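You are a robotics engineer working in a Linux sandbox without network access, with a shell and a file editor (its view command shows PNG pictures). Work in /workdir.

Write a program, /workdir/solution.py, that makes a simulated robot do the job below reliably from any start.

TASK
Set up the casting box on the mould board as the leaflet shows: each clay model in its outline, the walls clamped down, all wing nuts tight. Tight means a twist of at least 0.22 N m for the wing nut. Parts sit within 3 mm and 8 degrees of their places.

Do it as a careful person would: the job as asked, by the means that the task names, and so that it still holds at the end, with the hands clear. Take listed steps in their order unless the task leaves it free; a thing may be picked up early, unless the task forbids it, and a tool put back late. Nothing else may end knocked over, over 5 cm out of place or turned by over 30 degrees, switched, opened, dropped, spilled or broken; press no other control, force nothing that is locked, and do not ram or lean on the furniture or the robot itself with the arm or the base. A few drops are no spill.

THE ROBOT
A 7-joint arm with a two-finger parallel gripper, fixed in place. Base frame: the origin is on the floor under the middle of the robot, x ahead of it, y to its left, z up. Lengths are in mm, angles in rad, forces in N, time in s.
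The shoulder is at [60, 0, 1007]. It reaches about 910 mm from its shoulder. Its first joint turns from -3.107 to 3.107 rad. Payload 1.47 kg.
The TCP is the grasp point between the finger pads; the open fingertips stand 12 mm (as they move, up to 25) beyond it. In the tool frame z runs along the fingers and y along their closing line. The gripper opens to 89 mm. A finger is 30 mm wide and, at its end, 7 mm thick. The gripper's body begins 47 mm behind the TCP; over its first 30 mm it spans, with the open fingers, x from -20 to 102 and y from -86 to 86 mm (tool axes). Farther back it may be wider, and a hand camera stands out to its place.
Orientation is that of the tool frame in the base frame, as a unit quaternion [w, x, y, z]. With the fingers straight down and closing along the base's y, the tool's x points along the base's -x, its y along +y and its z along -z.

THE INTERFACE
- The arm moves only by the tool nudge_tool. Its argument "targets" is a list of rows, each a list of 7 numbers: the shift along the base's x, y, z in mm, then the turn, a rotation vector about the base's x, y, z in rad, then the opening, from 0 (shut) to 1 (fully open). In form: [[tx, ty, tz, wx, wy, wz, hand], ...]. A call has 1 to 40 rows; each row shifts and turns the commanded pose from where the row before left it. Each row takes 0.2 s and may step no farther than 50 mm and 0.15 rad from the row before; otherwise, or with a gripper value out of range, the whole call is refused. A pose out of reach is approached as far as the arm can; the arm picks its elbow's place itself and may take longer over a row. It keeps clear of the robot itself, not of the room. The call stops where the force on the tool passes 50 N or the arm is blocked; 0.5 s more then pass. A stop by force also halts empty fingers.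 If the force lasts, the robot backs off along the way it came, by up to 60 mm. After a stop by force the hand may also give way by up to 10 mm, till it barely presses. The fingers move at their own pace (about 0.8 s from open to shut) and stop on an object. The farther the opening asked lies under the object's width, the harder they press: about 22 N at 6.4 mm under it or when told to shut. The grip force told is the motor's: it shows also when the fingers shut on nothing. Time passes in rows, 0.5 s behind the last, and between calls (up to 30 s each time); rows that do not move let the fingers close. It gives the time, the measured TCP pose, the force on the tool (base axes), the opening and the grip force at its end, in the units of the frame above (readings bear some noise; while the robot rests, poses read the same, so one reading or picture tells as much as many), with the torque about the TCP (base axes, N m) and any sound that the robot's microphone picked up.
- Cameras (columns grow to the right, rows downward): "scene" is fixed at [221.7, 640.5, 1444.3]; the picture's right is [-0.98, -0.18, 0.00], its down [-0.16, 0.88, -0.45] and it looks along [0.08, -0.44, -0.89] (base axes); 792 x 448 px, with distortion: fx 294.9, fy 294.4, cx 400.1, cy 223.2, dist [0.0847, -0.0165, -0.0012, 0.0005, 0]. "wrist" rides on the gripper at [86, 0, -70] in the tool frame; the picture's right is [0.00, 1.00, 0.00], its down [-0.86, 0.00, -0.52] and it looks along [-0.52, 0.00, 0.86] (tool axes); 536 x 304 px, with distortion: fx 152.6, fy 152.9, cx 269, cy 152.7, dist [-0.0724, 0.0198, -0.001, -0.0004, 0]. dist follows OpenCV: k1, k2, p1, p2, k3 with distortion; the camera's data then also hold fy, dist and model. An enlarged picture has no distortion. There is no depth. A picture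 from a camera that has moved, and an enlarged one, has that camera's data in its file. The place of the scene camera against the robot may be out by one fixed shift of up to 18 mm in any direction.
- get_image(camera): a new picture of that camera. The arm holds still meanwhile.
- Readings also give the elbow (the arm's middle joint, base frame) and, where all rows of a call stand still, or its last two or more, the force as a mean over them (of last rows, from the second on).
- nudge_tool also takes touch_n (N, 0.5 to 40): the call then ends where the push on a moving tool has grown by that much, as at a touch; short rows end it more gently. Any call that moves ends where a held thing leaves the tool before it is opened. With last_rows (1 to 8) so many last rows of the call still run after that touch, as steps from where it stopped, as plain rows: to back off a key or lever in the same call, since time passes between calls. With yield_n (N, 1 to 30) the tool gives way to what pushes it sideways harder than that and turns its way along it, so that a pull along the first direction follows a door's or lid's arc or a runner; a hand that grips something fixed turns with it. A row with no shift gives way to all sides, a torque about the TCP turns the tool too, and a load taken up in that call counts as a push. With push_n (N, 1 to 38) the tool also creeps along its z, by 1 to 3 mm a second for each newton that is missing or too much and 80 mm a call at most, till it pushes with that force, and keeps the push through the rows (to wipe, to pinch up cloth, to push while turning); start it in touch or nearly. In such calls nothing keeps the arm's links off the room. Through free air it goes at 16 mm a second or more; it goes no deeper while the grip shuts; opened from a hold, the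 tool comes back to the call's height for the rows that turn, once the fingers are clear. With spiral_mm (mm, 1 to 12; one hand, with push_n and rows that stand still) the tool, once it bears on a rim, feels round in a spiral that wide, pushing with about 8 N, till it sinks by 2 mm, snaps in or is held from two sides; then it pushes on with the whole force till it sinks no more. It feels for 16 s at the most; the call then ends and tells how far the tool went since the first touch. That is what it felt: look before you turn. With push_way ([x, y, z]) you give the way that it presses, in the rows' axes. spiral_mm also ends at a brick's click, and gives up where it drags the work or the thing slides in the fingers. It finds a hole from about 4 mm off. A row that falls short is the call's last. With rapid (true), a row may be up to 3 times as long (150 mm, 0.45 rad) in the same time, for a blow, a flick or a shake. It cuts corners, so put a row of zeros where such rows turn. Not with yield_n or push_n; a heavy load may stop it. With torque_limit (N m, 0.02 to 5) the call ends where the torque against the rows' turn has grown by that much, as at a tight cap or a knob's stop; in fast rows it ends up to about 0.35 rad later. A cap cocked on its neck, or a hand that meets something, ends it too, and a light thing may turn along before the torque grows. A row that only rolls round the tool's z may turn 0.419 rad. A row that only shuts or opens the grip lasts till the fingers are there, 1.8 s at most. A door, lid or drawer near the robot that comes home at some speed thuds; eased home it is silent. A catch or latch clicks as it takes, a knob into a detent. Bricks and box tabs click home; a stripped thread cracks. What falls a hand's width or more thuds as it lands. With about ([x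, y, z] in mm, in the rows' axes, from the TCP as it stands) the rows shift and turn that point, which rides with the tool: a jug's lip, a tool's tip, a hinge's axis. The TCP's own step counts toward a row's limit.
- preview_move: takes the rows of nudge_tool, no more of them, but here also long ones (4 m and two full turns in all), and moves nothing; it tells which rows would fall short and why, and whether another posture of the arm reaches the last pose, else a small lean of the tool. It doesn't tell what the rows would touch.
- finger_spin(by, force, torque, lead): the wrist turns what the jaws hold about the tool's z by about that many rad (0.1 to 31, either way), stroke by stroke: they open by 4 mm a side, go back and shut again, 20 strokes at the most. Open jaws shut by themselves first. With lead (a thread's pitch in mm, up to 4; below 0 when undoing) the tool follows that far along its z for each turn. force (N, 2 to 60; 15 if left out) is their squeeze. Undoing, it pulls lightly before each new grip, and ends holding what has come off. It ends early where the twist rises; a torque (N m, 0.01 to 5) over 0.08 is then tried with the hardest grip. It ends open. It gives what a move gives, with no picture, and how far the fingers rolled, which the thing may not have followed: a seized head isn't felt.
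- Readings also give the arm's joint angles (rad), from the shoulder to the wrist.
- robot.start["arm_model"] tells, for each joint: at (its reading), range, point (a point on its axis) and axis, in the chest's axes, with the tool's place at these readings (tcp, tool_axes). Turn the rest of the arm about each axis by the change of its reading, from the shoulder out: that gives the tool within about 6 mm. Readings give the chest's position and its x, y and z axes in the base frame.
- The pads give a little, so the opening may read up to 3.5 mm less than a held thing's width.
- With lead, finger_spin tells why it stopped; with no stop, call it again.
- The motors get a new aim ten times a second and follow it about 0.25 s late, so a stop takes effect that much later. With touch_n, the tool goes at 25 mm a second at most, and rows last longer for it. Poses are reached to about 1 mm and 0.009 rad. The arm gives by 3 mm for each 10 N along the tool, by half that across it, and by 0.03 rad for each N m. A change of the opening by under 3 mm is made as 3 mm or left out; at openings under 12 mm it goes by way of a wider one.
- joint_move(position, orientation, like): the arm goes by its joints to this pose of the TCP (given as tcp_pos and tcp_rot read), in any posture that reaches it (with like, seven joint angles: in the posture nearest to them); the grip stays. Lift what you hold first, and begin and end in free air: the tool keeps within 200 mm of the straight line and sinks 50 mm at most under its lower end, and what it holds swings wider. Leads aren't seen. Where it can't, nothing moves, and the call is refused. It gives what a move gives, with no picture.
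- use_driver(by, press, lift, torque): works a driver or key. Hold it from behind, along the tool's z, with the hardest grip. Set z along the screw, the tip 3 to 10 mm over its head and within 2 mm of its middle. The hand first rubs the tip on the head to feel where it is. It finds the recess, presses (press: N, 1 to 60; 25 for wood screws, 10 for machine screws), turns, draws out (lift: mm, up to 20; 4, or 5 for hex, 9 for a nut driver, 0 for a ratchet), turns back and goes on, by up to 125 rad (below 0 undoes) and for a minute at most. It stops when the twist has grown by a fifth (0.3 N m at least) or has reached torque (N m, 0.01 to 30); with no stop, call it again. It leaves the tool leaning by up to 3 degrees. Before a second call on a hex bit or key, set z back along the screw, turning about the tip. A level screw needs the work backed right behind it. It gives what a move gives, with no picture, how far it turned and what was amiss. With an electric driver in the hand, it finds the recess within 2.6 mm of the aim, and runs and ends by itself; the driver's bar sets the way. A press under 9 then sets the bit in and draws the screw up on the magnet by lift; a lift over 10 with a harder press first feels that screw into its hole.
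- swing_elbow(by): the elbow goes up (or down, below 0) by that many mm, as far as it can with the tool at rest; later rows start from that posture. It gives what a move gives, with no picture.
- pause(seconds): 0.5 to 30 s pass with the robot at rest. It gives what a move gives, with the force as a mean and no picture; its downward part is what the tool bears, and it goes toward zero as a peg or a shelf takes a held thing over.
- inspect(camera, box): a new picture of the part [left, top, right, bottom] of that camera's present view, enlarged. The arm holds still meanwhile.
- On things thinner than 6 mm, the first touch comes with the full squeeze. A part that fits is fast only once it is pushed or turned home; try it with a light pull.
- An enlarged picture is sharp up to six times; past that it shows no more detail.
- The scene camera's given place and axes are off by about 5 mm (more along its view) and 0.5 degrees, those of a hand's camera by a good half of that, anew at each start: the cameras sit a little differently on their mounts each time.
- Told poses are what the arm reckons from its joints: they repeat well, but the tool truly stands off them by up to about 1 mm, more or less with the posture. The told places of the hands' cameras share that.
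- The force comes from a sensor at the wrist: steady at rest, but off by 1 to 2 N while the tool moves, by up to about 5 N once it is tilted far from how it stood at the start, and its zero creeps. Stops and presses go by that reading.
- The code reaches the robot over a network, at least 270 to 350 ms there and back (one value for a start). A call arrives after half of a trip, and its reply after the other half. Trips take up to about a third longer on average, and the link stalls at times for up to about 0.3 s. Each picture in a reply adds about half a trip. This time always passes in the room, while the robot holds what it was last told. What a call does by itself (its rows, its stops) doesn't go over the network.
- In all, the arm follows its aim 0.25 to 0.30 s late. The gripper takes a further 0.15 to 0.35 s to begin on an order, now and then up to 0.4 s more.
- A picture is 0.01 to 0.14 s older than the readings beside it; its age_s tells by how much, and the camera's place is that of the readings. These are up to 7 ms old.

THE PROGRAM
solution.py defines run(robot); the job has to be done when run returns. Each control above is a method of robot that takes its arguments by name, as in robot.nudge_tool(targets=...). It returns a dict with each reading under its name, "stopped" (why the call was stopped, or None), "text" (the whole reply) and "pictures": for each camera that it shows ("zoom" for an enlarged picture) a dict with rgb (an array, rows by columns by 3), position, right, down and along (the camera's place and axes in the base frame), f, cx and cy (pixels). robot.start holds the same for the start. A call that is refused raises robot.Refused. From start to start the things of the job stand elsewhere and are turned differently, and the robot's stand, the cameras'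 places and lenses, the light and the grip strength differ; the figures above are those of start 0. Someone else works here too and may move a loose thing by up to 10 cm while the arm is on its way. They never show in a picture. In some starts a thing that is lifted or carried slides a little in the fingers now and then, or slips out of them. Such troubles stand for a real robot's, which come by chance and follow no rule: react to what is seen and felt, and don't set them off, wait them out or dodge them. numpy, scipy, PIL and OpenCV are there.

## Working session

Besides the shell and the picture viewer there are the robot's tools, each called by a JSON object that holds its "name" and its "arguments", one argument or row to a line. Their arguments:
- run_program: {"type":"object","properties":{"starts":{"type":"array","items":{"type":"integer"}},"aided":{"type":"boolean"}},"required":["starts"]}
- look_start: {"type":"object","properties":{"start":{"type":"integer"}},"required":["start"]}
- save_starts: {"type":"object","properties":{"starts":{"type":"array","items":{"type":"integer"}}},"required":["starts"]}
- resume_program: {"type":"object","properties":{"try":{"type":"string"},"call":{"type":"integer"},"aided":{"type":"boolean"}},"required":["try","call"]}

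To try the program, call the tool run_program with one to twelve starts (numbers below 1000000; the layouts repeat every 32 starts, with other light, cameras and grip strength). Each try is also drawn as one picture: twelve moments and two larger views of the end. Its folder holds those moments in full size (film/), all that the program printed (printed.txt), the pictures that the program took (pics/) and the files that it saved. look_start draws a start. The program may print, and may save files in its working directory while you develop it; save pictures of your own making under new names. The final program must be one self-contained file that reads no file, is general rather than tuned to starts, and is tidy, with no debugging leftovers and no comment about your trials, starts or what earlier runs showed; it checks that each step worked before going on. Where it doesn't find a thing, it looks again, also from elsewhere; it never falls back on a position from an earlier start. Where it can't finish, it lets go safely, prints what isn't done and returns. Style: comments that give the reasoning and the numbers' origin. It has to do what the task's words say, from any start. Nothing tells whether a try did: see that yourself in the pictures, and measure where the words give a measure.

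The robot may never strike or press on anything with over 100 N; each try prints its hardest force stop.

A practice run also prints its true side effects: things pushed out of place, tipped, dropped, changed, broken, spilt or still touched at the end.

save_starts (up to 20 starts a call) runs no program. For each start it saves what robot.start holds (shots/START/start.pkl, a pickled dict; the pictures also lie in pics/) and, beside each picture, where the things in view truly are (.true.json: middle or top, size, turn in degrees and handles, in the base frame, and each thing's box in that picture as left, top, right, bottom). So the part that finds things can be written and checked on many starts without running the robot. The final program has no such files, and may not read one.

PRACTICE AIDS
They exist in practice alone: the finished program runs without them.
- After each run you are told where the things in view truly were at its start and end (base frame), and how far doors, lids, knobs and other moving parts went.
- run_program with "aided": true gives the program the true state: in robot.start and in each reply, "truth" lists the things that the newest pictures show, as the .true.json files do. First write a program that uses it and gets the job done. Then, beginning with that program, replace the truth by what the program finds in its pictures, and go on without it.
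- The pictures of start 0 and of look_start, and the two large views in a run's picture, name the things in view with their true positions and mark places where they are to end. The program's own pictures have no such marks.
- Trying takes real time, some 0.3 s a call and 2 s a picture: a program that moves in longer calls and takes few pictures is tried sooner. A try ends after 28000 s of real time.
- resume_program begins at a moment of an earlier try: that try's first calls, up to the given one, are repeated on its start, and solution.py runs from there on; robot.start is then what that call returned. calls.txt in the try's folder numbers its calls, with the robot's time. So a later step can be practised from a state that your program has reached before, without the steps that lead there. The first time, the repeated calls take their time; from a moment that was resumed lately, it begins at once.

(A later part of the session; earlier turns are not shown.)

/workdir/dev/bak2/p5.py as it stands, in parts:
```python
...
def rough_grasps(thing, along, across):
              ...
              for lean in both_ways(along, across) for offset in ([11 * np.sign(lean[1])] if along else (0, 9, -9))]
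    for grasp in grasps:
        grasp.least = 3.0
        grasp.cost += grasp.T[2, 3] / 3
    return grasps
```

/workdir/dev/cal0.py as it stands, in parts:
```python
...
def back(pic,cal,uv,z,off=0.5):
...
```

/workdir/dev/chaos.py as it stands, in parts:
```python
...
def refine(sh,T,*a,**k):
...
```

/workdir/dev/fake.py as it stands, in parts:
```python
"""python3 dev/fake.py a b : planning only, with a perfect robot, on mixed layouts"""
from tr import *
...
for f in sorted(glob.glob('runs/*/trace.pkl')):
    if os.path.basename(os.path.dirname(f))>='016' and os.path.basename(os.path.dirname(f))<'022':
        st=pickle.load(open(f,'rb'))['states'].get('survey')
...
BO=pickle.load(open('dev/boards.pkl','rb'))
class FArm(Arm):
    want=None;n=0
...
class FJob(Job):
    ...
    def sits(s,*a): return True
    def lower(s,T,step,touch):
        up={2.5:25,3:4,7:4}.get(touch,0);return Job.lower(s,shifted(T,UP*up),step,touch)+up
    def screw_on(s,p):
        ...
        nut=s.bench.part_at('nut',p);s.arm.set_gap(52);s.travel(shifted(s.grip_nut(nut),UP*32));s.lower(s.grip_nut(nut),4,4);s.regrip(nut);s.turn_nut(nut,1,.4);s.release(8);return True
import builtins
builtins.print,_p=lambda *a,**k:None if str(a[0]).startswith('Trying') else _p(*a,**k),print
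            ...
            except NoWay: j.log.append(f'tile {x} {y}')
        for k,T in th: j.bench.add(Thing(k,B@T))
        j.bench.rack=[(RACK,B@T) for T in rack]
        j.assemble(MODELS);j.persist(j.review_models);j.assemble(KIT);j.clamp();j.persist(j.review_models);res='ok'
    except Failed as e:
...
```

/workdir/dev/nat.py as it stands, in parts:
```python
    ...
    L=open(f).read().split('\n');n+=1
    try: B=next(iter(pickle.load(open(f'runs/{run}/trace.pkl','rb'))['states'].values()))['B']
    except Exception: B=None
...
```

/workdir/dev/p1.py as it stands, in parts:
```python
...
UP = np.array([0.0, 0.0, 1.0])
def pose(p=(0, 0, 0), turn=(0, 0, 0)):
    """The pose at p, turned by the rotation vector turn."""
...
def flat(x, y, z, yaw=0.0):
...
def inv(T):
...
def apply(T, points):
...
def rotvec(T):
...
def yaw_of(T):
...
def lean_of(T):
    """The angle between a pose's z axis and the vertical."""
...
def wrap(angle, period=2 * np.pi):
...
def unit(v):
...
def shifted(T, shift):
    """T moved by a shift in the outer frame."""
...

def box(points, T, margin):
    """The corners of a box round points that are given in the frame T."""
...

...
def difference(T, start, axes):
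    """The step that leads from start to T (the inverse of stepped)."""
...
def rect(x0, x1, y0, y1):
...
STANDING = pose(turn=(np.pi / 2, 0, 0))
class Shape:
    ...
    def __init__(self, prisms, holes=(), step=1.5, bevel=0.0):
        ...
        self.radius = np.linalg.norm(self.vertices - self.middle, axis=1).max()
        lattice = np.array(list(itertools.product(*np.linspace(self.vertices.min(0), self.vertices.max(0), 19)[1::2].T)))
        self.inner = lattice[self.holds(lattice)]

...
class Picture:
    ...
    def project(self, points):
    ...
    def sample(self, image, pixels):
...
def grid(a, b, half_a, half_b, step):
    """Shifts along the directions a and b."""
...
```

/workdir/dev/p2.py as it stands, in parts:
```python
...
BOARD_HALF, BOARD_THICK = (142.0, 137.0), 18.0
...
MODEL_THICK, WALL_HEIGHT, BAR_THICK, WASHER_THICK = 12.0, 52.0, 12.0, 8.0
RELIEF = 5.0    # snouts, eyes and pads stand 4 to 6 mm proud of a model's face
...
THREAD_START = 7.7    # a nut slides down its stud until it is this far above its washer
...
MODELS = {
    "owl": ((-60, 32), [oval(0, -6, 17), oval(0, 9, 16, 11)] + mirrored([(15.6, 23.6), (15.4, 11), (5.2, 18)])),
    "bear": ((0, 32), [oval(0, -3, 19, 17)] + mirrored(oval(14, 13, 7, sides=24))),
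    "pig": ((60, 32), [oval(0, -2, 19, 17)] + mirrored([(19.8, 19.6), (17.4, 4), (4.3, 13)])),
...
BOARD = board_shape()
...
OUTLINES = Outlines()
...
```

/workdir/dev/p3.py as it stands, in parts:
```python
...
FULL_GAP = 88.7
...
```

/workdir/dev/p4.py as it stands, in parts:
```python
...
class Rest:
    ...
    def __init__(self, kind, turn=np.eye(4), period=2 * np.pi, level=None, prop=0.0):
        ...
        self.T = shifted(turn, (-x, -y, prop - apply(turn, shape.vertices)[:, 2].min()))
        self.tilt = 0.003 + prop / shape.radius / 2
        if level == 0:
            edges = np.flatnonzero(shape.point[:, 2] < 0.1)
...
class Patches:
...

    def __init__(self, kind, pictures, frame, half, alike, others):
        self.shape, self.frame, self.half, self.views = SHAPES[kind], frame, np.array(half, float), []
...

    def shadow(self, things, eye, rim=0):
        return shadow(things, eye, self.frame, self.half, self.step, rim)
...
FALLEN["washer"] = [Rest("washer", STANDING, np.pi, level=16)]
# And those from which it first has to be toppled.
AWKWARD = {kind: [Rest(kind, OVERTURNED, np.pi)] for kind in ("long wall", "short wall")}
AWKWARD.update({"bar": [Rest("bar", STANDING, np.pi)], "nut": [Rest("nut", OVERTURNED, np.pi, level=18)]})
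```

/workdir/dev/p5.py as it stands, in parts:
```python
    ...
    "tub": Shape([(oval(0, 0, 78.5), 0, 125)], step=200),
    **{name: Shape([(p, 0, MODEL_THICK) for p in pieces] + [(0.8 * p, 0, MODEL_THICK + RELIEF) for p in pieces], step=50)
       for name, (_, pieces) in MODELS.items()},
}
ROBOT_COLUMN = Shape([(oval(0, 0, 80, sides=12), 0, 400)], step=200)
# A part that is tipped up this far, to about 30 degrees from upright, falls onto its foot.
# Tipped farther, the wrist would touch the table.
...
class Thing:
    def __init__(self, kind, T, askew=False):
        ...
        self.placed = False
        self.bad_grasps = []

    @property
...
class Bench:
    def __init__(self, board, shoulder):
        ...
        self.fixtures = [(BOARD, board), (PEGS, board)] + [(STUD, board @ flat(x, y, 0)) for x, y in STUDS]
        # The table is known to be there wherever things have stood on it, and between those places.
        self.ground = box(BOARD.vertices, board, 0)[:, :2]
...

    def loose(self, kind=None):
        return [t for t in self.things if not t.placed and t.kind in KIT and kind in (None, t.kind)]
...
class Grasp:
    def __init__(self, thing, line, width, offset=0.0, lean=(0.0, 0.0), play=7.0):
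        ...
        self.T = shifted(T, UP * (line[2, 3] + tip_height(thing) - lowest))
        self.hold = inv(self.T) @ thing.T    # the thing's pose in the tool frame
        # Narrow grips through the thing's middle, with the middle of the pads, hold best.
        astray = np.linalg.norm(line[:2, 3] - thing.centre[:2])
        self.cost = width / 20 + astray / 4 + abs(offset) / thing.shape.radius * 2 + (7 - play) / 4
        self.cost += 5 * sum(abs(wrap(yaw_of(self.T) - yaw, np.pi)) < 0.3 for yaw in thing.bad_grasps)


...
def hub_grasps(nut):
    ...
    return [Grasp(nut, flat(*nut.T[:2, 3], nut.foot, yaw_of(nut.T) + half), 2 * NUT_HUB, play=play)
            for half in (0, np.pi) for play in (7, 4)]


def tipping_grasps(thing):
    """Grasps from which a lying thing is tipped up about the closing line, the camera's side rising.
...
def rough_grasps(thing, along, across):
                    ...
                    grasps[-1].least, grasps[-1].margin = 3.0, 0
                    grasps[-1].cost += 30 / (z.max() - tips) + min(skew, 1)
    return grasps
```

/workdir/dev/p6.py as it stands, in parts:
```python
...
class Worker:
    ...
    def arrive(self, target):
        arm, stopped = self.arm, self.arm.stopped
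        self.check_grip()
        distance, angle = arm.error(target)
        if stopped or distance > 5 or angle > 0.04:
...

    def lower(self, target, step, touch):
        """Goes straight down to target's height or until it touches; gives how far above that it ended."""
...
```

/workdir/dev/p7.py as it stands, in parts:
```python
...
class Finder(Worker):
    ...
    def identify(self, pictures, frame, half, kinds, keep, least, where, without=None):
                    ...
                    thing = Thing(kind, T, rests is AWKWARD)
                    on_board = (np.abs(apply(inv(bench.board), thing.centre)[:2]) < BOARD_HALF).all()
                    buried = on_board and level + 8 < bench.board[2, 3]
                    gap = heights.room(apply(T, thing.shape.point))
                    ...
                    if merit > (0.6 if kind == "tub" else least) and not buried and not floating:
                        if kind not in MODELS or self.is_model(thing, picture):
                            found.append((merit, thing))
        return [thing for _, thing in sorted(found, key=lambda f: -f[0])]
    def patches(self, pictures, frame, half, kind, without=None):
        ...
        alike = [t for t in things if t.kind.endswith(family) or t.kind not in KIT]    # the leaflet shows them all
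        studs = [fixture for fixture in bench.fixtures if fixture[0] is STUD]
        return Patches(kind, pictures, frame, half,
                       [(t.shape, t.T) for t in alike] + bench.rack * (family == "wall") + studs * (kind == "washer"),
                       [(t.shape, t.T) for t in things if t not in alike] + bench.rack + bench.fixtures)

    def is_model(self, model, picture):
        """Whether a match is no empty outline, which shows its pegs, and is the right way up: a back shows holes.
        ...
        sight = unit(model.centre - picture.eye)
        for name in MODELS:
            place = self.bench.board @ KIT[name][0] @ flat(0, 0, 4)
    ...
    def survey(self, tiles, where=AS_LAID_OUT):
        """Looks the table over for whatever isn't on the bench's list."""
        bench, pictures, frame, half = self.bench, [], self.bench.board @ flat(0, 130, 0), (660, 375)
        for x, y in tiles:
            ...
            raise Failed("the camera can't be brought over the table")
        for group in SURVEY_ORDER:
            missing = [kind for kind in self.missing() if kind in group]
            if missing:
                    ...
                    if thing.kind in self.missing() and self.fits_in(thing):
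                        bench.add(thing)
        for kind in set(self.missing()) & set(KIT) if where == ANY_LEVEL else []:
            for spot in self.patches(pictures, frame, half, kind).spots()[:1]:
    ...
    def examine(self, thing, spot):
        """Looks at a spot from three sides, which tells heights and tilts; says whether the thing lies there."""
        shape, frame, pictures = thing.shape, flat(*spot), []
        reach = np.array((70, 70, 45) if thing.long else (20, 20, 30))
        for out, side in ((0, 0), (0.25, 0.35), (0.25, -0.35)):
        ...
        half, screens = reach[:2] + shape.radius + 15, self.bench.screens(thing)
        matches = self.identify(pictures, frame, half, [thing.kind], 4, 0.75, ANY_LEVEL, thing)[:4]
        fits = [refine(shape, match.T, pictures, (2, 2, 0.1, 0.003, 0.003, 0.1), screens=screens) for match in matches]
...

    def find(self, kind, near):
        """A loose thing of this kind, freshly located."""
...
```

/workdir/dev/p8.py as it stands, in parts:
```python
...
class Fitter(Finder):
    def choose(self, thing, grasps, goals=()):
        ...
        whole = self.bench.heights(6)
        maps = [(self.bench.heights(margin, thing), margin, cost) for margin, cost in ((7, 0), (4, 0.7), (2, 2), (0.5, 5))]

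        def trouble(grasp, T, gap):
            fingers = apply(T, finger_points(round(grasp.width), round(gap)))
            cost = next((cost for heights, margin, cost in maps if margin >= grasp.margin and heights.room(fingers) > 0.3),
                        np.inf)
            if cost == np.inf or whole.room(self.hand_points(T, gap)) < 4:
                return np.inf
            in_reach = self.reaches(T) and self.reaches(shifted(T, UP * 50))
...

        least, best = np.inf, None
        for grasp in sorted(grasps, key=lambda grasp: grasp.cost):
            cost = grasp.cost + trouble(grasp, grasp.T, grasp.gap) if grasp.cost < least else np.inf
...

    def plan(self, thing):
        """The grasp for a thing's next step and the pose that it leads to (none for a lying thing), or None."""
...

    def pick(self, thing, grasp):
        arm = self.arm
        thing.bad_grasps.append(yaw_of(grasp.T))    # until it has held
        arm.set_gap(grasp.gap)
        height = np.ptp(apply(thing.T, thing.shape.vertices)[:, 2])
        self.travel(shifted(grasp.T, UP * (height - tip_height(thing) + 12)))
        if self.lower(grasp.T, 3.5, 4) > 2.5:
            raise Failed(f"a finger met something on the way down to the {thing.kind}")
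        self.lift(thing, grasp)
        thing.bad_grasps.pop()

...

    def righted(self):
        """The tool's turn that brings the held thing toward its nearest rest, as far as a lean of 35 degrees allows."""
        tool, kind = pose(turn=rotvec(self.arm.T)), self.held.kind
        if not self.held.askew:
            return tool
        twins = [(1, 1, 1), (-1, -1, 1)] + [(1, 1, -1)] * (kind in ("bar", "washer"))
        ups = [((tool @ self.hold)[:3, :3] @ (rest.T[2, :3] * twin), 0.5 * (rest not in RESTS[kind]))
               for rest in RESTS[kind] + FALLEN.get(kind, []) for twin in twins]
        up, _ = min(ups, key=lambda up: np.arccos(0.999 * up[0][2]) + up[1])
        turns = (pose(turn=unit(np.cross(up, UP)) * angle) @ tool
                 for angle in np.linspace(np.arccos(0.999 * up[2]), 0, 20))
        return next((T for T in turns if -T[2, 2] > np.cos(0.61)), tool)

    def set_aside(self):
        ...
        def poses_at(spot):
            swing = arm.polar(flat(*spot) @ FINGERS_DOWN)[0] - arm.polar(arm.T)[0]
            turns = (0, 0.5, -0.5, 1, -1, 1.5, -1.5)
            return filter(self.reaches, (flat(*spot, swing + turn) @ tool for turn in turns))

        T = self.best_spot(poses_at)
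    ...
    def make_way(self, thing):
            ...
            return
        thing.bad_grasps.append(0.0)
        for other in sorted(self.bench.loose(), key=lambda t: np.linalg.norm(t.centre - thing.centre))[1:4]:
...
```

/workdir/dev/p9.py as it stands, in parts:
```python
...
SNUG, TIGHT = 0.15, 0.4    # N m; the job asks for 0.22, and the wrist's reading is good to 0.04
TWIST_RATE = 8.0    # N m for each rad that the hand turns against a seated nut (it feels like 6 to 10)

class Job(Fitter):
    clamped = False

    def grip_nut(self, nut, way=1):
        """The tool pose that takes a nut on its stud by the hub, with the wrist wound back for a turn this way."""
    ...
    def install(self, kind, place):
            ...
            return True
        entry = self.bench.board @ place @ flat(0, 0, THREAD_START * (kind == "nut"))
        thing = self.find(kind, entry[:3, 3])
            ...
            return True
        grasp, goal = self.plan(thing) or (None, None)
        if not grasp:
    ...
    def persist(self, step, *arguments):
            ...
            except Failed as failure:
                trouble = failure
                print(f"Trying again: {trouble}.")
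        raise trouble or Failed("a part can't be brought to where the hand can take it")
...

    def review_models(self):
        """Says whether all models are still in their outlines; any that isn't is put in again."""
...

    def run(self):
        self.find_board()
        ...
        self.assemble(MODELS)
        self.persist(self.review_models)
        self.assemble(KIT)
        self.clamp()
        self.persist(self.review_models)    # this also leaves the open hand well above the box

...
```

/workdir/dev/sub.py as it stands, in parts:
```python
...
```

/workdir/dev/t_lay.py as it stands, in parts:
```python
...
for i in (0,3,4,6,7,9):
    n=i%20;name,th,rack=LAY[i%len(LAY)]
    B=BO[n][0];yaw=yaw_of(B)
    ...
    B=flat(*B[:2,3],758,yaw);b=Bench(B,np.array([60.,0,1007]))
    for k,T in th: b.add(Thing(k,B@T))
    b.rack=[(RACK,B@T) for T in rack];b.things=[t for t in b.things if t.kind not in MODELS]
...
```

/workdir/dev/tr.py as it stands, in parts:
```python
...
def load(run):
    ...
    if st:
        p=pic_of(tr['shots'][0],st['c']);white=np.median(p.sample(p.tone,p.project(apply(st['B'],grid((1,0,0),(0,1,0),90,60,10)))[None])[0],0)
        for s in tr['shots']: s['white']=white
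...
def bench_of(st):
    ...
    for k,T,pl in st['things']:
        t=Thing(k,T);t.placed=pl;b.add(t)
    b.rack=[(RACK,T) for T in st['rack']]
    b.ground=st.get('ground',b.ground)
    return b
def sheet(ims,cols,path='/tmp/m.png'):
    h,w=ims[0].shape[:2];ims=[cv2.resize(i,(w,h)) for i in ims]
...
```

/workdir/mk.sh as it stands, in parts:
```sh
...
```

```bash
cd /workdir && grep -h examine runs/031*/log.txt | grep -v "cov None" | sed -E 's/.*\] (True|False) sups/\1/' | tr -d "'" | awk '{printf "%s | ", $0} NR%3==0{print ""}'; echo; grep -h examine runs/031*/log.txt | grep "cov None" | sed -E 's/.*\] (True|False) sups/\1/; s/ cov None//' | tr -d "'" | awk '{printf "%s | ", $0} NR%5==0{print ""}' | cut -c1-220; cat > dev/t_plan.py <<'E'
"""a planning-only Job at a recorded locate (state before that locate)"""
src=open('dev/fake.py').read();exec(src[:src.index('LAY=[]')]+src[src.index('class FArm'):src.index('import builtins')])
def job_at(run,call):
    tr=pickle.load(open(f'runs/{run}/trace.pkl','rb'));c,idx,st=next(l for l in tr['locates'] if l[0]>=call);s0=tr['states']['survey']
    class R: pass
    r=R();r.start=pickle.load(open(f"shots/{int(run.split('start')[1])%32}/start.pkl",'rb'));r.Refused=KeyError
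    j=FJob(r);j.bench=bench_of({**st,'ground':s0['ground']});j.bench.floor[:2]=j.arm.shoulder[:2];j.ceiling=st['ceiling'];j.arm.T=j.arm.aim=st['aim']
    return j,j.bench.things[idx]
def plot(j,extra=(),path='/tmp/m.png'):
    h=j.bench.heights(1);im=cv2.cvtColor((255-((h.map-j.bench.table)>1)*60-(h.map-j.bench.table).clip(0,150)).astype(np.uint8),cv2.COLOR_GRAY2BGR)
    cv2.polylines(im,[cv2.convexHull((j.bench.ground-h.corner).astype(np.int32))],True,(255,0,0),2)
    for r in (380,510,660): cv2.circle(im,(1000,1000),r,(0,160,0),1)
    for p in extra: cv2.circle(im,tuple((p[:2]-h.corner).astype(int)),4,(0,0,255),-1)
    cv2.imwrite(path,cv2.resize(im[400:1950,900:][::-1],None,fx=.5,fy=.5,interpolation=cv2.INTER_AREA))
E
cat > /tmp/a.py <<'E'
import sys;sys.path.insert(0,'dev')
from t_plan import *
for run,call in (('031_start66',255),('031_start69',470)):
    j,t=job_at(run,call);print(t.kind,t.centre,j.arm.radius(t.centre),np.degrees(lean_of(t.T)),j.plan(t))
    for g in tipping_grasps(t):
        f=apply(g.T,finger_points(round(g.width),round(g.gap)))
        print(j.bench.heights(2,t).room(f),j.bench.heights(6).room(j.hand_points(g.T,g.gap)),j.arm.polar(g.T),j.arm.posture(g.T),j.reaches(g.T))
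    plot(j,path=f'/tmp/{run}.png')
cv2.imwrite('/tmp/m.png',np.hstack([cv2.imread(f'/tmp/{r}.png') for r in('031_start66','031_start69')]))
E
python3 /tmp/a.py
```

```text
False [0.41/0, 0.25/90] cov -0.43 | True [0.48/0, 0.43/0, 0.85/89] cov 0.64 | True [0.50/0, 0.77/180] cov 0.48 | 
True [0.55/0, 0.85/11] cov 0.84 | True [0.54/0, 0.88/11] cov 0.84 | True [0.44/89, 0.44/90, 0.76/92] cov 0.70 | 
True [0.64/90, 0.80/67] cov 0.89 | True [0.63/90, 0.80/68] cov 0.89 | True [0.64/90, 0.78/68] cov 0.90 | 
True [0.62/90, 0.80/69] cov 0.89 | False [0.28/21] cov 0.02 | False [0.44/0, 0.40/5] cov 0.21 | 
False [0.40/11] cov 0.25 | False [0.39/0, 0.82/22] cov 0.28 | False [0.56/95] cov 0.03 | 
False [0.89/2] cov 0.13 | False [0.33/90] cov -0.15 | False [0.62/0, 0.37/139] cov 0.49 | 
True [0.68/0, 0.69/1] cov 0.51 | True [0.38/180, 0.93/169] cov 0.92 | True [0.92/11] cov 0.91 | 
True [0.92/11] cov 0.91 | True [0.35/180, 0.88/12] cov 0.91 | True [0.92/169] cov 0.92 | 
True [0.81/168] cov 0.92 | True [0.92/169] cov 0.92 | True [0.93/91] cov 0.94 | 
True [0.69/94] cov 0.93 | True [0.92/6] cov 0.92 | True [0.87/6] cov 0.93 | 
True [0.64/180, 0.92/6] cov 0.93 | True [0.86/174] cov 0.91 | True [0.60/180, 0.92/6] cov 0.94 | 
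True [0.87/99] cov 0.91 | True [0.64/90] cov 0.83 | False [0.20/158] cov 0.09 | 

True [0.71/0, 0.46/0] | True [0.81/0, 0.55/0] | True [0.81/0] | True [0.77/0] | True [0.80/90, 0.73/90] | 
True [0.88/90, 0.71/90, 0.63/90] | True [0.96/0, 0.47/1, 0.82/0, 0.43/0] | True [0.90/0] | True [0.76/0] | True [0.88/0] | 
True [0.81/0] | True [0.93/0] | True [0.91/0] | True [0.86/0] | True [0.84/0] | 
True [0.97/0] | True [0.80/90, 0.48/90] | True [0.75/0] | True [0.74/0] | True [0.88/0] | 
True [0.88/0, 0.54/0] | True [0.72/90, 0.60/90] | True [0.73/90, 0.82/90] | True [0.89/0] | True [0.74/0] | 
True [0.62/90, 0.69/90] | False [] | False [] | True [0.97/0, 0.98/0] | True [0.85/0, 0.41/90] | 
True [0.95/0] | True [0.90/0] | True [0.93/0] | False [] | True [0.70/0] | 
True [0.81/123] | True [0.95/90, 0.84/90, 0.61/90, 0.62/90] | True [0.77/1, 0.57/1, 0.59/0, 0.79/178] | False [] | False [] | 
True [0.45/0, 0.82/0, 0.55/0, 0.48/180] | True [0.87/0] | True [0.90/0, 0.48/0] | True [0.96/0, 0.58/0] | True [0.92/0, 0.60/0, 0.59/0] | 
True [0.93/0] | True [0.94/0] | True [0.99/0, 0.87/90, 0.64/90] | True [0.95/0] | True [0.96/0, 0.61/90, 0.63/90] | 
True [0.98/0, 0.49/90] | True [0.97/0] | False [] | False [] | True [0.86/0] | 
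True [0.86/0] | True [0.74/90, 0.51/90] | True [0.86/90, 0.56/90] | True [0.82/0] | 
long wall [296.64 529.73 745.53] 580.0507452299936 90.199319787803 None
-25.109203816916192 -45.76278793744939 [  1.22 469.13 772.52  -1.39  -0.36  -0.6 ] [ 1.48  0.54  0.    1.97 -0.71  1.1  -0.64] True
2.5554362355723015 0.23721206255061134 [  1.16 695.94 772.52  -1.45  -0.36  -0.6 ] None False
long wall [621.9  143.2  744.73] 579.8355111581214 89.99999999999999 None
2.530726219109056 12.212502046087366 [  0.44 613.81 772.06   0.24  -0.13   0.69] None False
2.530726219109056 -235.38069799268249 [  0.06 601.72 772.06  -0.14  -0.13   0.69] None False
```

View /tmp/m.png

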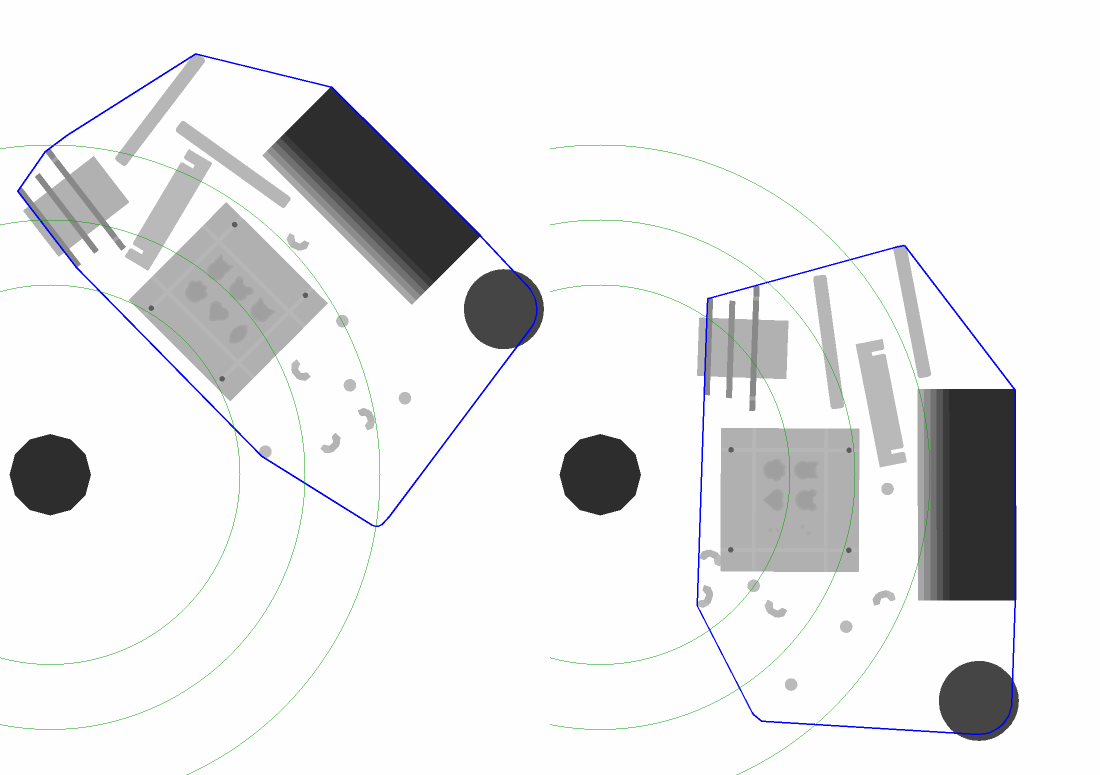

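```bash
cd /workdir && cat > /tmp/a.py <<'E'
import sys;sys.path.insert(0,'dev')
from tr import *
ims=[]
for run in sorted(os.listdir('runs')):
    if run<'027': continue
    tr=load(run);st=tr['states']['survey'];B=st['B']
    c1=next(int(l.split()[0]) for l in open(f'runs/{run}/log.txt') if ' survey ' in l);c0=next(int(l.split()[0]) for l in open(f'runs/{run}/log.txt') if ' cal ' in l)
    white=white_of(pic_of(tr['shots'][0],st['c']),B)
    tot=0;frame=B@flat(0,130,-18);half=(800,500)
    for s in tr['shots']:
        if c0<s['call']<=c1:
            p=pic_of(s,st['c']);p.white=white;v,seen=plan_view(p,coloured(p,'table'),frame,half,5);tot=tot+(v-.5)*seen**2
    m=ndimage.binary_opening(tot>0,iterations=3);lab,n=ndimage.label(m)
    im=np.dstack([m*200,m*120,(tot==0)*100]).astype(np.uint8)[::-1].copy();ims.append(label(im,run[9:]))
sheet(ims,5)
E
python3 /tmp/a.py
```

```text
Traceback (most recent call last):
  File "/tmp/a.py", line 6, in <module>
    tr=load(run);st=tr['states']['survey'];B=st['B']
  File "/workdir/dev/tr.py", line 3, in load
    tr=pickle.load(open(f'runs/{run}/trace.pkl','rb'))
                   ~~~~^^^^^^^^^^^^^^^^^^^^^^^^^^^^^^
FileNotFoundError: [Errno 2] No such file or directory: 'runs/027_start32/trace.pkl'
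```

View /tmp/m.png

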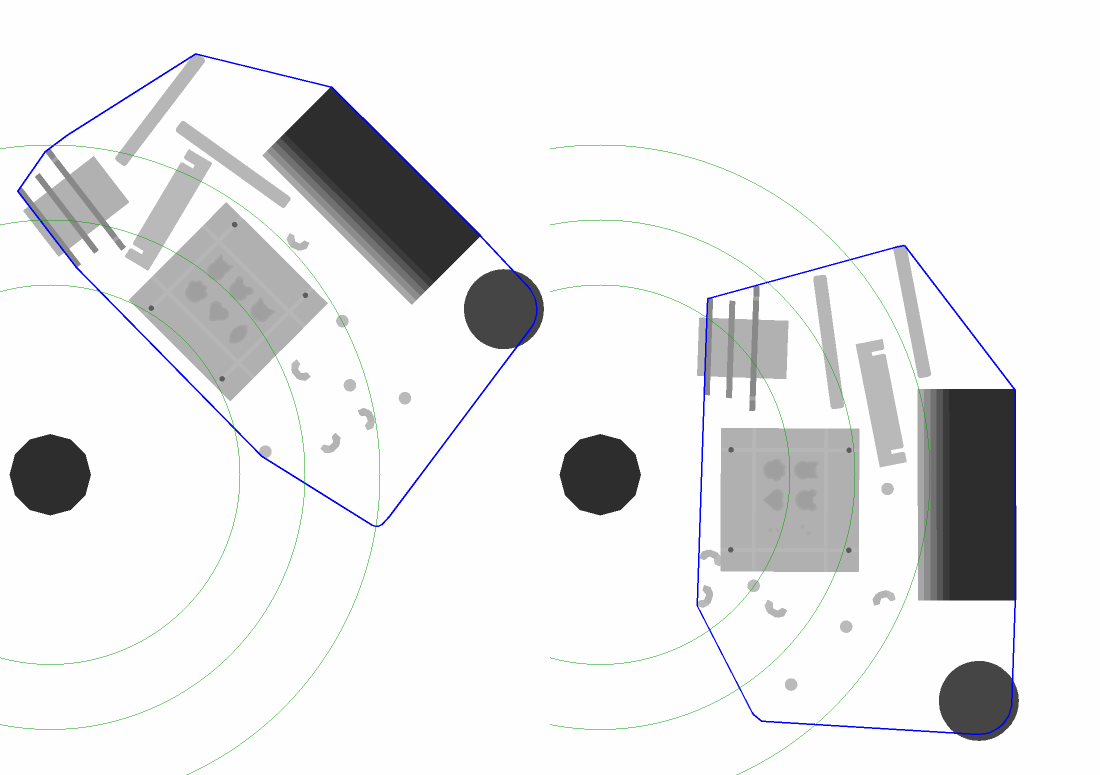

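```bash
cd /workdir && sed -i "s/run<'027'/run<'028'/" /tmp/a.py && python3 /tmp/a.py && df -h /workdir | tail -1
```

```text
/dev/vda        252G  2.5G   79G   4% /
```

View /tmp/m.png

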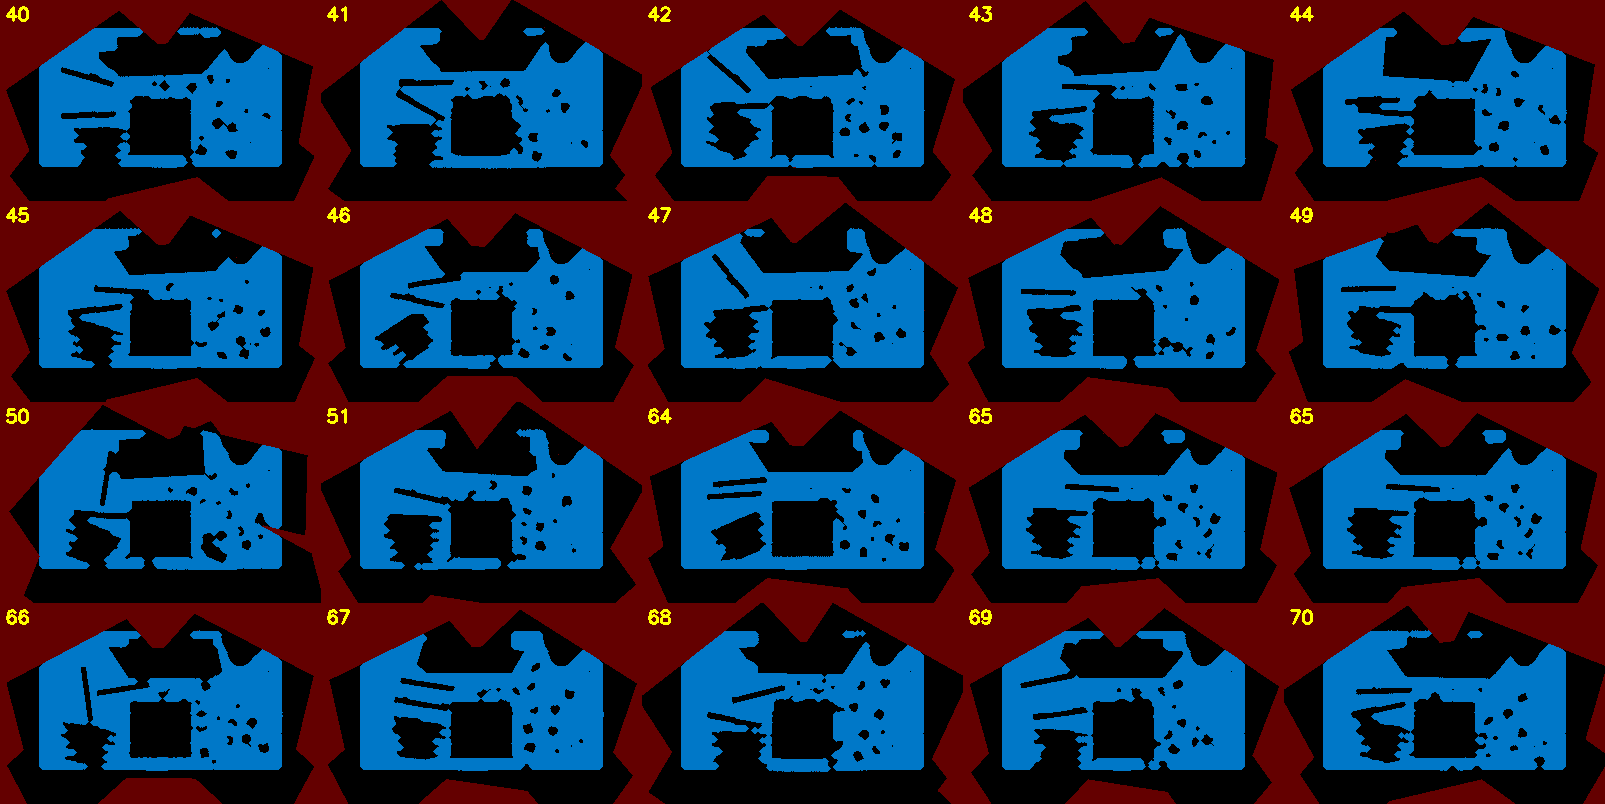

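```bash
cd /workdir && mkdir -p dev/bak3 && cp dev/p?.py dev/bak3/ && python3 - <<'E'
import sys;sys.path.insert(0,'dev')
from sub import sub
sub('p1','''def box(points''','''def turned(point, turn):
    """The turn by a rotation vector about a point."""
    return pose(point, turn) @ pose(-point)


def box(points''',
'''        lattice = np.array(list(itertools.product(*np.linspace(self.vertices.min(0), self.vertices.max(0), 19)[1::2].T)))
''','''        marks = np.linspace(self.vertices.min(0), self.vertices.max(0), 19)[1::2]
        lattice = np.array(list(itertools.product(*marks.T)))
''')
sub('p4',('''    def __init__(self, kind, pictures, frame, half, alike, others):''','''    def shadow(self, things, eye, rim=0)'''),
'''    def __init__(self, kind, pictures, frame, half, ground, alike, others):
        self.shape, self.frame, self.half, self.views = SHAPES[kind], frame, np.array(half, float), []
        self.step = np.clip(max(half) / 120, 0.5, PLAN_STEP)
        for picture in pictures:
            colour, seen = plan_view(picture, coloured(picture, kind), frame, half, self.step)
            eye = picture.eye
            telling = (seen > 0) & self.shadow(ground + others, eye) & ~self.shadow(alike + picture.screens, eye, 3)
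            # Blur and glints rob a thing of colour more often than they lend it to its surroundings.
            self.views.append((eye, np.where(colour > 0.5, 1, (self.shadow(others, eye) - 1) / 2) * telling))

''',
'''        self.tilt = 0.003 + prop / shape.radius / 2
''','''        self.prop, self.tilt = prop, 0.003 + prop / shape.radius / 2
''',
('''# And those from which it first has to be toppled.''','''AWKWARD.update'''),'',
'''AWKWARD.update({"bar": [Rest("bar", STANDING, np.pi)], "nut": [Rest("nut", OVERTURNED, np.pi, level=18)]})
''','''# A nut may also stand on its wings, from where it has to be toppled.
AWKWARD = {"nut": [Rest("nut", OVERTURNED, np.pi, level=18)]}


def righting(kind, T):
    """The turn that brings a part at T to its nearest rest, and that rest's prop.

    The more work a rest leaves to do, the farther away it counts: by 0.5 rad if fallen, by 1.2 on a rim.
    """
    twins = [(1, 1, 1), (-1, -1, 1)] + [(1, 1, -1)] * (kind in ("bar", "washer"))
    rests = RESTS[kind] + FALLEN.get(kind, []) * (kind != "washer")
    ups = [(rest.T[2, :3] * twin, rest.prop, 0.5 * (rest not in RESTS[kind])) for rest in rests for twin in twins]
    ups += [(unit(T[2, :3] * (1, 1, 0)), 0, 1.2)] * (kind in (*MODELS, "washer"))
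    up, prop, _ = min(ups, key=lambda up: np.arccos(np.clip(T[2, :3] @ up[0], -1, 1)) + up[2])
    up = T[:3, :3] @ up
    return unit(np.cross(up, UP)) * np.arccos(min(up[2], 1)), prop
''')
sub('p5',('''        # The table is known to be there wherever''','''    def loose('''),
'''        self.ground = box(BOARD.vertices, board, 0)[:, :2].astype(np.float32)

    def extend(self, points):
        """The table is known to be there where it is seen, where things have stood on it, and in between."""
        self.ground = cv2.convexHull(np.vstack([self.ground, points[:, :2]]).astype(np.float32))[:, 0]

    def on_table(self, points, margin):
        return all(cv2.pointPolygonTest(self.ground, (float(x), float(y)), True) > margin for x, y, _ in points)

''',
'''        self.bad_grasps = []
''','''        self.bad_grasps = []    # the tool poses from which it wasn't got
''',
'''        self.hold = inv(self.T) @ thing.T    # the thing's pose in the tool frame
''','''        self.hold = inv(self.T) @ thing.T    # the thing's pose in the tool frame
        self.way = UP    # from where the hand comes
''',
'''        self.cost += 5 * sum(abs(wrap(yaw_of(self.T) - yaw, np.pi)) < 0.3 for yaw in thing.bad_grasps)
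''','''
    def is_like(self, T):
        """Whether the jaws close within 30 mm and 0.3 rad of where they do with the tool at T."""
        return np.linalg.norm(self.T[:3, 3] - T[:3, 3]) < 30 and abs(self.T[:3, 1] @ T[:3, 1]) > np.cos(0.3)
''',
'''            for half in (0, np.pi) for play in (7, 4)]


def both_ways''','''            for half in [0] + [np.pi] * (thing.kind == "washer") for play in (7, 4)]


def both_ways''',
'''min(skew, 1)
    return grasps
''','''2 * min(skew, 1)
    turn, _ = righting(thing.kind, thing.T)
    if thing.askew and np.linalg.norm(turn) < 0.7:    # so far the hand can tilt with it
        tilt = turned(thing.centre, -turn)
        for grasp in rough_grasps(Thing(thing.kind, inv(tilt) @ thing.T), along, across):
            grasp.T, grasp.way = tilt @ grasp.T, tilt[:3, 2]
            grasps.append(grasp)
    return grasps
''',
('''    **{name: Shape([(p, 0, MODEL_THICK) for p''','''}
ROBOT_COLUMN'''),'''    **{name: Shape([(scale * p, 0, MODEL_THICK + relief) for p in pieces for scale, relief in ((1, 0), (0.8, RELIEF))],
                   step=50) for name, (_, pieces) in MODELS.items()},
''')
sub('p6',('''    def lower(self''','''        self.check_grip()
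        return arm.T'''),'''    def lower(self, target, step, touch, way=UP):
        """Goes down in a line to target's height or until it touches; gives how far above that it ended."""
        arm, start = self.arm, self.arm.aim
        arm.move(shifted(start, way / way[2] * (target[2, 3] - start[2, 3])), step, touch_n=touch)
        if arm.stopped:    # a touch leaves the commanded pose on the line that it came down
            arm.aim = shifted(start, way / way[2] * (arm.T[2, 3] - start[2, 3]))
''')
sub('p7','''        studs = [fixture for fixture in bench.fixtures if fixture[0] is STUD]
        return Patches(kind, pictures, frame, half,
''','''        board, pegs, *studs = bench.fixtures
        table = Shape([(bench.ground, -1, 0)], step=2000), flat(0, 0, bench.table)
        return Patches(kind, pictures, frame, half, [table, board],
''','''+ bench.rack + bench.fixtures)''','''+ bench.rack + [pegs] + studs)''',
'''self.bench.board @ flat(0, 130, 0), (660, 375)''','''self.bench.board @ flat(0, 130, -BOARD_THICK), (660, 375)''',
'''        for group in SURVEY_ORDER:
''','''        views = [plan_view(picture, coloured(picture, "table") - 0.5, frame, half, 5) for picture in pictures]
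        y, x = np.nonzero(ndimage.binary_opening(sum(colour * seen ** 2 for colour, seen in views) > 0, iterations=4))
        bench.extend(apply(frame, 5 * np.c_[x, y, 0 * x] - (*half, 0)))
        for group in SURVEY_ORDER:
''',
'''                        bench.add(thing)
''','''                        bench.things.append(thing)
                        bench.extend(apply(thing.T, thing.shape.vertices))
''',
('''        matches = self.identify(pictures, frame, half, [thing.kind], 4, 0.75''','''    def find(self, kind, near)'''),
'''        poses = [match.T for match in self.identify(pictures, frame, half, [kind], 4, 0.75, ANY_LEVEL, thing)[:4]]
        patches, found = self.patches(pictures, frame, half, kind, thing), []
        poses += [patches.fit(reach)] if patches.spots() else []
        # An outline hardly tells which way round a thing lies, so each is also tried turned over about its axes.
        for T, axis in itertools.product(poses, np.eye(4, 3)):
            fit = refine(shape, T @ turned(shape.middle, np.pi * axis), pictures, (3, 3, 3, 0.1, 0.1, 0.1),
                         screens=screens)
            # The true thing gets 0.85 to 1.4, a look-alike up to 0.65. In a tie the upright one wins.
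            merit = fit.support + max(0, patches.covered(fit.T).mean()) / 2 + 0.02 * fit.T[2, 2]
            if fit.support > 0.45 and merit > 0.72 and self.is_genuine(Thing(kind, fit.T), pictures[0]):
                found.append((merit, fit.T))
        if found:
            self.lay(thing, max(found, key=lambda f: f[0])[1])
        return bool(found)

    def lay(self, thing, T):
        """Takes a freely fitted pose, which is good to 2 mm: a rest and a level within that are the true ones."""
        turn, prop = righting(thing.kind, T)
        thing.T, thing.askew = T, np.linalg.norm(turn) * thing.shape.radius > 2 + prop
        if not thing.askew:
            thing.T = turned(thing.centre, turn) @ T
            sink = min((thing.foot - prop - level for level in self.levels(thing.kind, ANY_LEVEL)), key=abs)
            thing.T = shifted(thing.T, -UP * sink * (abs(sink) < 2 + prop))

''',
'''        shape, frame, pictures = thing.shape, flat(*spot), []
''','''        kind, shape, frame, pictures = thing.kind, thing.shape, flat(*spot), []
''',
'''                        if kind not in MODELS or self.is_model(thing, picture):
''','''                        if self.is_genuine(thing, picture):
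''',
('''    def is_model(self''','''        for name in MODELS:'''),'''    def is_genuine(self, model, picture):
        """Whether a model is no empty outline, which shows its pegs, and is the right way up: a back shows holes.

        Pegs and holes are darker than their surroundings by a tenth or more.
        """
        if model.kind not in MODELS:
            return True
        sight = unit(model.centre - picture.eye)
''')
sub('p8',('''        maps = [(self.bench''','''            if cost == np.inf or'''),
'''        maps = [(self.bench.heights(margin, thing), margin, cost)
                for margin, cost in ((7, 0), (4, 0.7), (2, 2), (0.5, 5))]

        def trouble(grasp, T, gap):
            fingers = apply(T, finger_points(round(grasp.width), round(gap)))
            cost = next((cost for heights, margin, cost in maps
                         if margin >= grasp.margin and heights.room(fingers) > 0.3), np.inf)
''',
'''        least, best = np.inf, None
''','''        for grasp in grasps:
            grasp.cost += 5 * sum(map(grasp.is_like, thing.bad_grasps))
        least, best = np.inf, None
''',
'''thing.bad_grasps.append(yaw_of(grasp.T))''','''thing.bad_grasps.append(grasp.T)''',
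'''shifted(grasp.T, UP * (height - tip_height(thing) + 12)))
        if self.lower(grasp.T, 3.5, 4) > 2.5:''','''shifted(grasp.T, grasp.way * (depth + 12)))
        if self.lower(grasp.T, 3.5, 4, grasp.way) > 2.5:''',
'''        height = np.ptp(apply(thing.T, thing.shape.vertices)[:, 2])
''','''        fingers = apply(grasp.T, finger_points(round(grasp.width), round(grasp.gap)))
        depth = (apply(thing.T, thing.shape.vertices) @ grasp.way).max() - (fingers @ grasp.way).min()
''',
'''thing.bad_grasps.pop()''','''thing.bad_grasps.clear()''',
'''thing.bad_grasps.append(0.0)''','''thing.bad_grasps.append(np.eye(4))    # no grasp at all counts as a miss, too''',
('''    def righted(self)''','''        turns = (pose(turn=unit'''),'''    def righted(self):
        """The tool's turn that brings the held thing toward its nearest rest, leaning by 35 degrees at most."""
        tool = pose(turn=rotvec(self.arm.T))
        if not self.held.askew:
            return tool
        turn, _ = righting(self.held.kind, tool @ self.hold)
''',
('''        turns = (pose(turn=unit''','''        return next((T for T in turns'''),'''        turns = (pose(turn=share * turn) @ tool for share in np.linspace(1, 0, 20))
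''',
'''            turns = (0, 0.5, -0.5, 1, -1, 1.5, -1.5)
            return filter(self.reaches, (flat(*spot, swing + turn) @ tool for turn in turns))
''','''            turns = sorted(np.arange(-3, 3, 0.5), key=abs)
            return filter(self.reaches, (flat(*spot, swing + turn) @ tool for turn in turns))
''')
sub('p9','''    clamped = False
''','''    clamped = False
    shaken = False    # whether there has been trouble since the last review
''',
('''        entry = self.bench.board @ place @ flat''','''        grasp, goal = self.plan'''),
'''        goals = self.goals(kind)
        thing = self.find(kind, goals[0][:3, 3])
        offs = np.abs([difference(thing.T, goal, np.eye(3)) for goal in goals])
        if not thing.askew and (offs < ARRIVED.get(kind, (1.5, 1.5, 1.5, 0.03, 0.03, 0.07))).all(1).any():
            thing.T, thing.placed = flat(*goals[0][:3, 3], yaw_of(thing.T)), True    # it has dropped into its place
            return True
        if self.shaken and not self.bench.on_board(thing) and not self.review():
            return False
''',
'''                trouble = failure
''','''                trouble, self.shaken = failure, True
''',
('''    def review_models(self)''','''    def run(self)'''),'''    def review(self):
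        """Says whether the parts that a knock can shift are still in their places; any that isn't is put back."""
        bench, self.shaken = self.bench, False
        locked = any(bench.part_at("short wall", place) for place in KIT["short wall"])
        parts = [(kind, place, bench.part_at(kind, place))
                 for kind in list(MODELS) + ["long wall"] * (not locked) for place in KIT[kind]]
        self.arm.set_gap(FULL_GAP)
        self.go_to_view(bench.board[:3, 3], 230, out=0.17)
        picture = self.look(box(OUTLINES.point, bench.board, 12))
        strays = [(kind, place, part) for kind, place, part in parts
                  if part and not self.sits(part, None if part.long else picture)]
        for _, _, part in strays:
            part.placed, part.askew = False, True
        for kind, place, _ in strays:
            self.persist(self.install, kind, place)
        return not strays

''',
'''        self.persist(self.review_models)
        self.assemble(KIT)''','''        self.persist(self.review)
        self.assemble(KIT)''',
'''self.persist(self.review_models)    #''','''self.persist(self.review)    #''',
'''TWIST_RATE = 8.0''','''# How near to its place, in shifts and turns, a washer or nut has to be seen to count as being on its stud.
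ARRIVED = dict.fromkeys(("washer", "nut"), (3, 3, 4, 0.1, 0.1, np.pi))
TWIST_RATE = 8.0''')
sub('p8',('''    def plan(self''','''    def pick(self'''),'''    def goals(self, kind):
        """The poses in which a part may be let go in the first open place of its kind."""
        place = self.bench.board @ next(place for place in KIT[kind] if not self.bench.part_at(kind, place))
        turns = np.linspace(0, 2 * np.pi, SYMMETRY[kind], endpoint=False)
        return [place @ flat(0, 0, THREAD_START * (kind == "nut"), turn) for turn in turns]

    def plan(self, thing):
        """The grasp for a thing's next step and the pose that it leads to (none for a lying thing), or None."""
        if thing.askew:
            return None
        if not upright(thing):
            return self.choose(thing, tipping_grasps(thing))
        return self.choose(thing, placing_grasps(thing), self.goals(thing.kind))

''')
sub('p5','''    def loose(self''','''    def on_board(self, thing):
        return (np.abs(apply(inv(self.board), thing.centre)[:2]) < BOARD_HALF).all()

    def loose(self''')
sub('p7','''                    on_board = (np.abs(apply(inv(bench.board), thing.centre)[:2]) < BOARD_HALF).all()
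                    buried = on_board and''','''                    buried = bench.on_board(thing) and''')
sub('tr',"t.placed=pl;b.add(t)","t.placed=pl;b.things.append(t)","    b.ground=st.get('ground',b.ground)\n","    b.extend(apply(st['B'],np.c_[rect(-600,600,-200,490),np.zeros(4)]))\n",
"white=np.median(p.sample(p.tone,p.project(apply(st['B'],grid((1,0,0),(0,1,0),90,60,10)))[None])[0],0)","white=white_of(p,st['B'])")
sub('fake',"j.bench.add(Thing(k,B@T))","j.bench.things.append(Thing(k,B@T))\n        j.bench.extend(apply(B,np.c_[rect(-600,600,-200,490),np.zeros(4)]))","j.persist(j.review_models);j.assemble(KIT);j.clamp();j.persist(j.review_models)","j.persist(j.review);j.assemble(KIT);j.clamp();j.persist(j.review)",
"def lower(s,T,step,touch):","def lower(s,T,step,touch,*a):","step,touch)+up","step,touch,*a)+up",">='016' and os.path.basename(os.path.dirname(f))<'022'",">='028' and os.path.basename(os.path.dirname(f))<'032'")
sub('fake2',"b.add(Thing(k,B@T))","b.things.append(Thing(k,B@T))\n    b.extend(apply(B,np.c_[rect(-600,600,-200,490),np.zeros(4)]))","n=i%20;name,th,rack=LAY[i%len(LAY)]","name,th,rack=LAY[i%len(LAY)];n=int(name.split('start')[1])%32")
E
sh mk.sh; cat > dev/t_exa.py <<'E'
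"""replays the recorded examines against the truth"""
from t_loc import *
_lay=Job.lay
for run in sys.argv[1:]:
    tr=load(run);n=0;t0=time.time();E=tr['examines'] or [];starts=sorted([e[0] for e in E]+[l[0] for l in tr['locates']])
    for call,idx,spot,st in E:
        shots=[s for s in tr['shots'] if s['call']>call][:3];j=RJ(st,shots);t=j.bench.things[idx];n+=1
        try: r=j.examine(t,spot)
        except Out: continue
        tru=[x for s in shots for x in (s.get('truth') or []) if NAME.get(t.kind,t.kind) in x['name']]
        c=t.centre if r else spot;x=min(tru,key=lambda x:np.linalg.norm(c-x['centre'])) if tru else None
        lean=np.degrees(lean_of(t.T));d=np.linalg.norm(c-x['centre']) if x else 999;dt=abs(lean-x['tilt']) if x else 0
        if t.kind in('washer','bar') and x: dt=min(dt,abs(180-lean-x['tilt']))
        if (not r and d<60) or r and (d>4.5 or dt>5 or t.askew): print(run[9:],call,t.kind,r,'ASKEW'*bool(t.askew),'d %.0f'%d,'lean',round(lean),x and x['tilt'],'foot %.1f'%(t.foot-j.bench.table),flush=True)
    print(run,n,'%.0fs'%(time.time()-t0))
E
(timeout 570 python3 dev/t_exa.py 031_start65 031_start66 031_start69 > /tmp/e1.txt 2>&1 & timeout 570 python3 dev/t_exa.py 031_start67 031_start68 031_start70 > /tmp/e2.txt 2>&1; wait); cat /tmp/e1.txt /tmp/e2.txt
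```

```text
65 225 short wall True ASKEW d 157 lean 2 90 foot 8.1
65 231 short wall True ASKEW d 1 lean 89 90 foot 62.4
65 629 nut True  d 999 lean 90 None foot 0.0
65 652 nut True  d 999 lean 0 None foot 0.0
65 698 nut True  d 999 lean 0 None foot 0.0
031_start65 22 119s
66 91 paw True ASKEW d 3 lean 11 11 foot 0.3
66 107 paw True ASKEW d 3 lean 11 12 foot 0.6
66 228 long wall True ASKEW d 1 lean 88 89 foot 0.5
66 344 short wall True ASKEW d 2 lean 92 91 foot 8.9
031_start66 7 54s
69 77 pig True  d 4 lean 180 169 foot 5.0
69 97 pig True  d 5 lean 180 169 foot 5.0
69 116 pig True  d 4 lean 180 169 foot 5.0
69 135 pig True  d 5 lean 180 169 foot 5.0
69 154 pig True  d 5 lean 180 169 foot 5.0
69 173 pig True  d 5 lean 180 169 foot 5.0
69 193 pig True  d 4 lean 180 169 foot 5.0
69 298 leaf True  d 3 lean 180 174 foot 5.0
69 317 leaf True  d 3 lean 180 174 foot 5.0
69 336 leaf True  d 3 lean 180 174 foot 5.0
69 355 leaf True  d 3 lean 180 174 foot 5.0
69 375 leaf True  d 3 lean 180 174 foot 5.0
69 415 long wall True ASKEW d 1 lean 99 99 foot 6.9
69 532 long wall True ASKEW d 1 lean 3 3 foot 0.0
69 551 long wall True ASKEW d 2 lean 90 90 foot -0.3
69 576 short wall False  d 8 lean 0 0 foot 0.0
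69 599 short wall False  d 1 lean 0 0 foot 6.0
69 608 short wall True ASKEW d 1 lean 1 0 foot 5.8
031_start69 21 104s
67 188 long wall True ASKEW d 1 lean 67 68 foot 17.1
67 201 long wall True ASKEW d 0 lean 68 68 foot 16.8
67 215 long wall True ASKEW d 0 lean 68 68 foot 17.1
67 228 long wall True ASKEW d 0 lean 69 69 foot 16.5
67 294 short wall True ASKEW d 127 lean 1 23 foot 17.4
67 300 short wall True ASKEW d 1 lean 22 23 foot 28.3
67 311 short wall False  d 22 lean 1 23 foot 63.7
67 317 short wall True ASKEW d 0 lean 22 23 foot 28.5
031_start67 9 79s
68 303 washer True ASKEW d 155 lean 146 180 foot 41.5
68 477 washer True  d 999 lean 0 None foot 18.0
68 508 washer True  d 999 lean 0 None foot 18.0
68 522 washer True  d 999 lean 0 None foot 18.0
68 567 nut True  d 999 lean 0 None foot 0.0
68 573 nut True  d 999 lean 0 None foot 0.0
68 591 nut True  d 999 lean 0 None foot 0.0
68 623 nut True  d 999 lean 123 None foot 0.0
031_start68 17 66s
70 244 bar True ASKEW d 1 lean 4 180 foot -1.6
70 503 nut True  d 999 lean 0 None foot 18.0
70 524 nut True  d 999 lean 0 None foot 0.0
70 568 nut True  d 999 lean 90 None foot 0.0
70 614 nut True  d 999 lean 90 None foot 18.0
70 648 nut True  d 999 lean 0 None foot 0.0
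031_start70 19 79s
```

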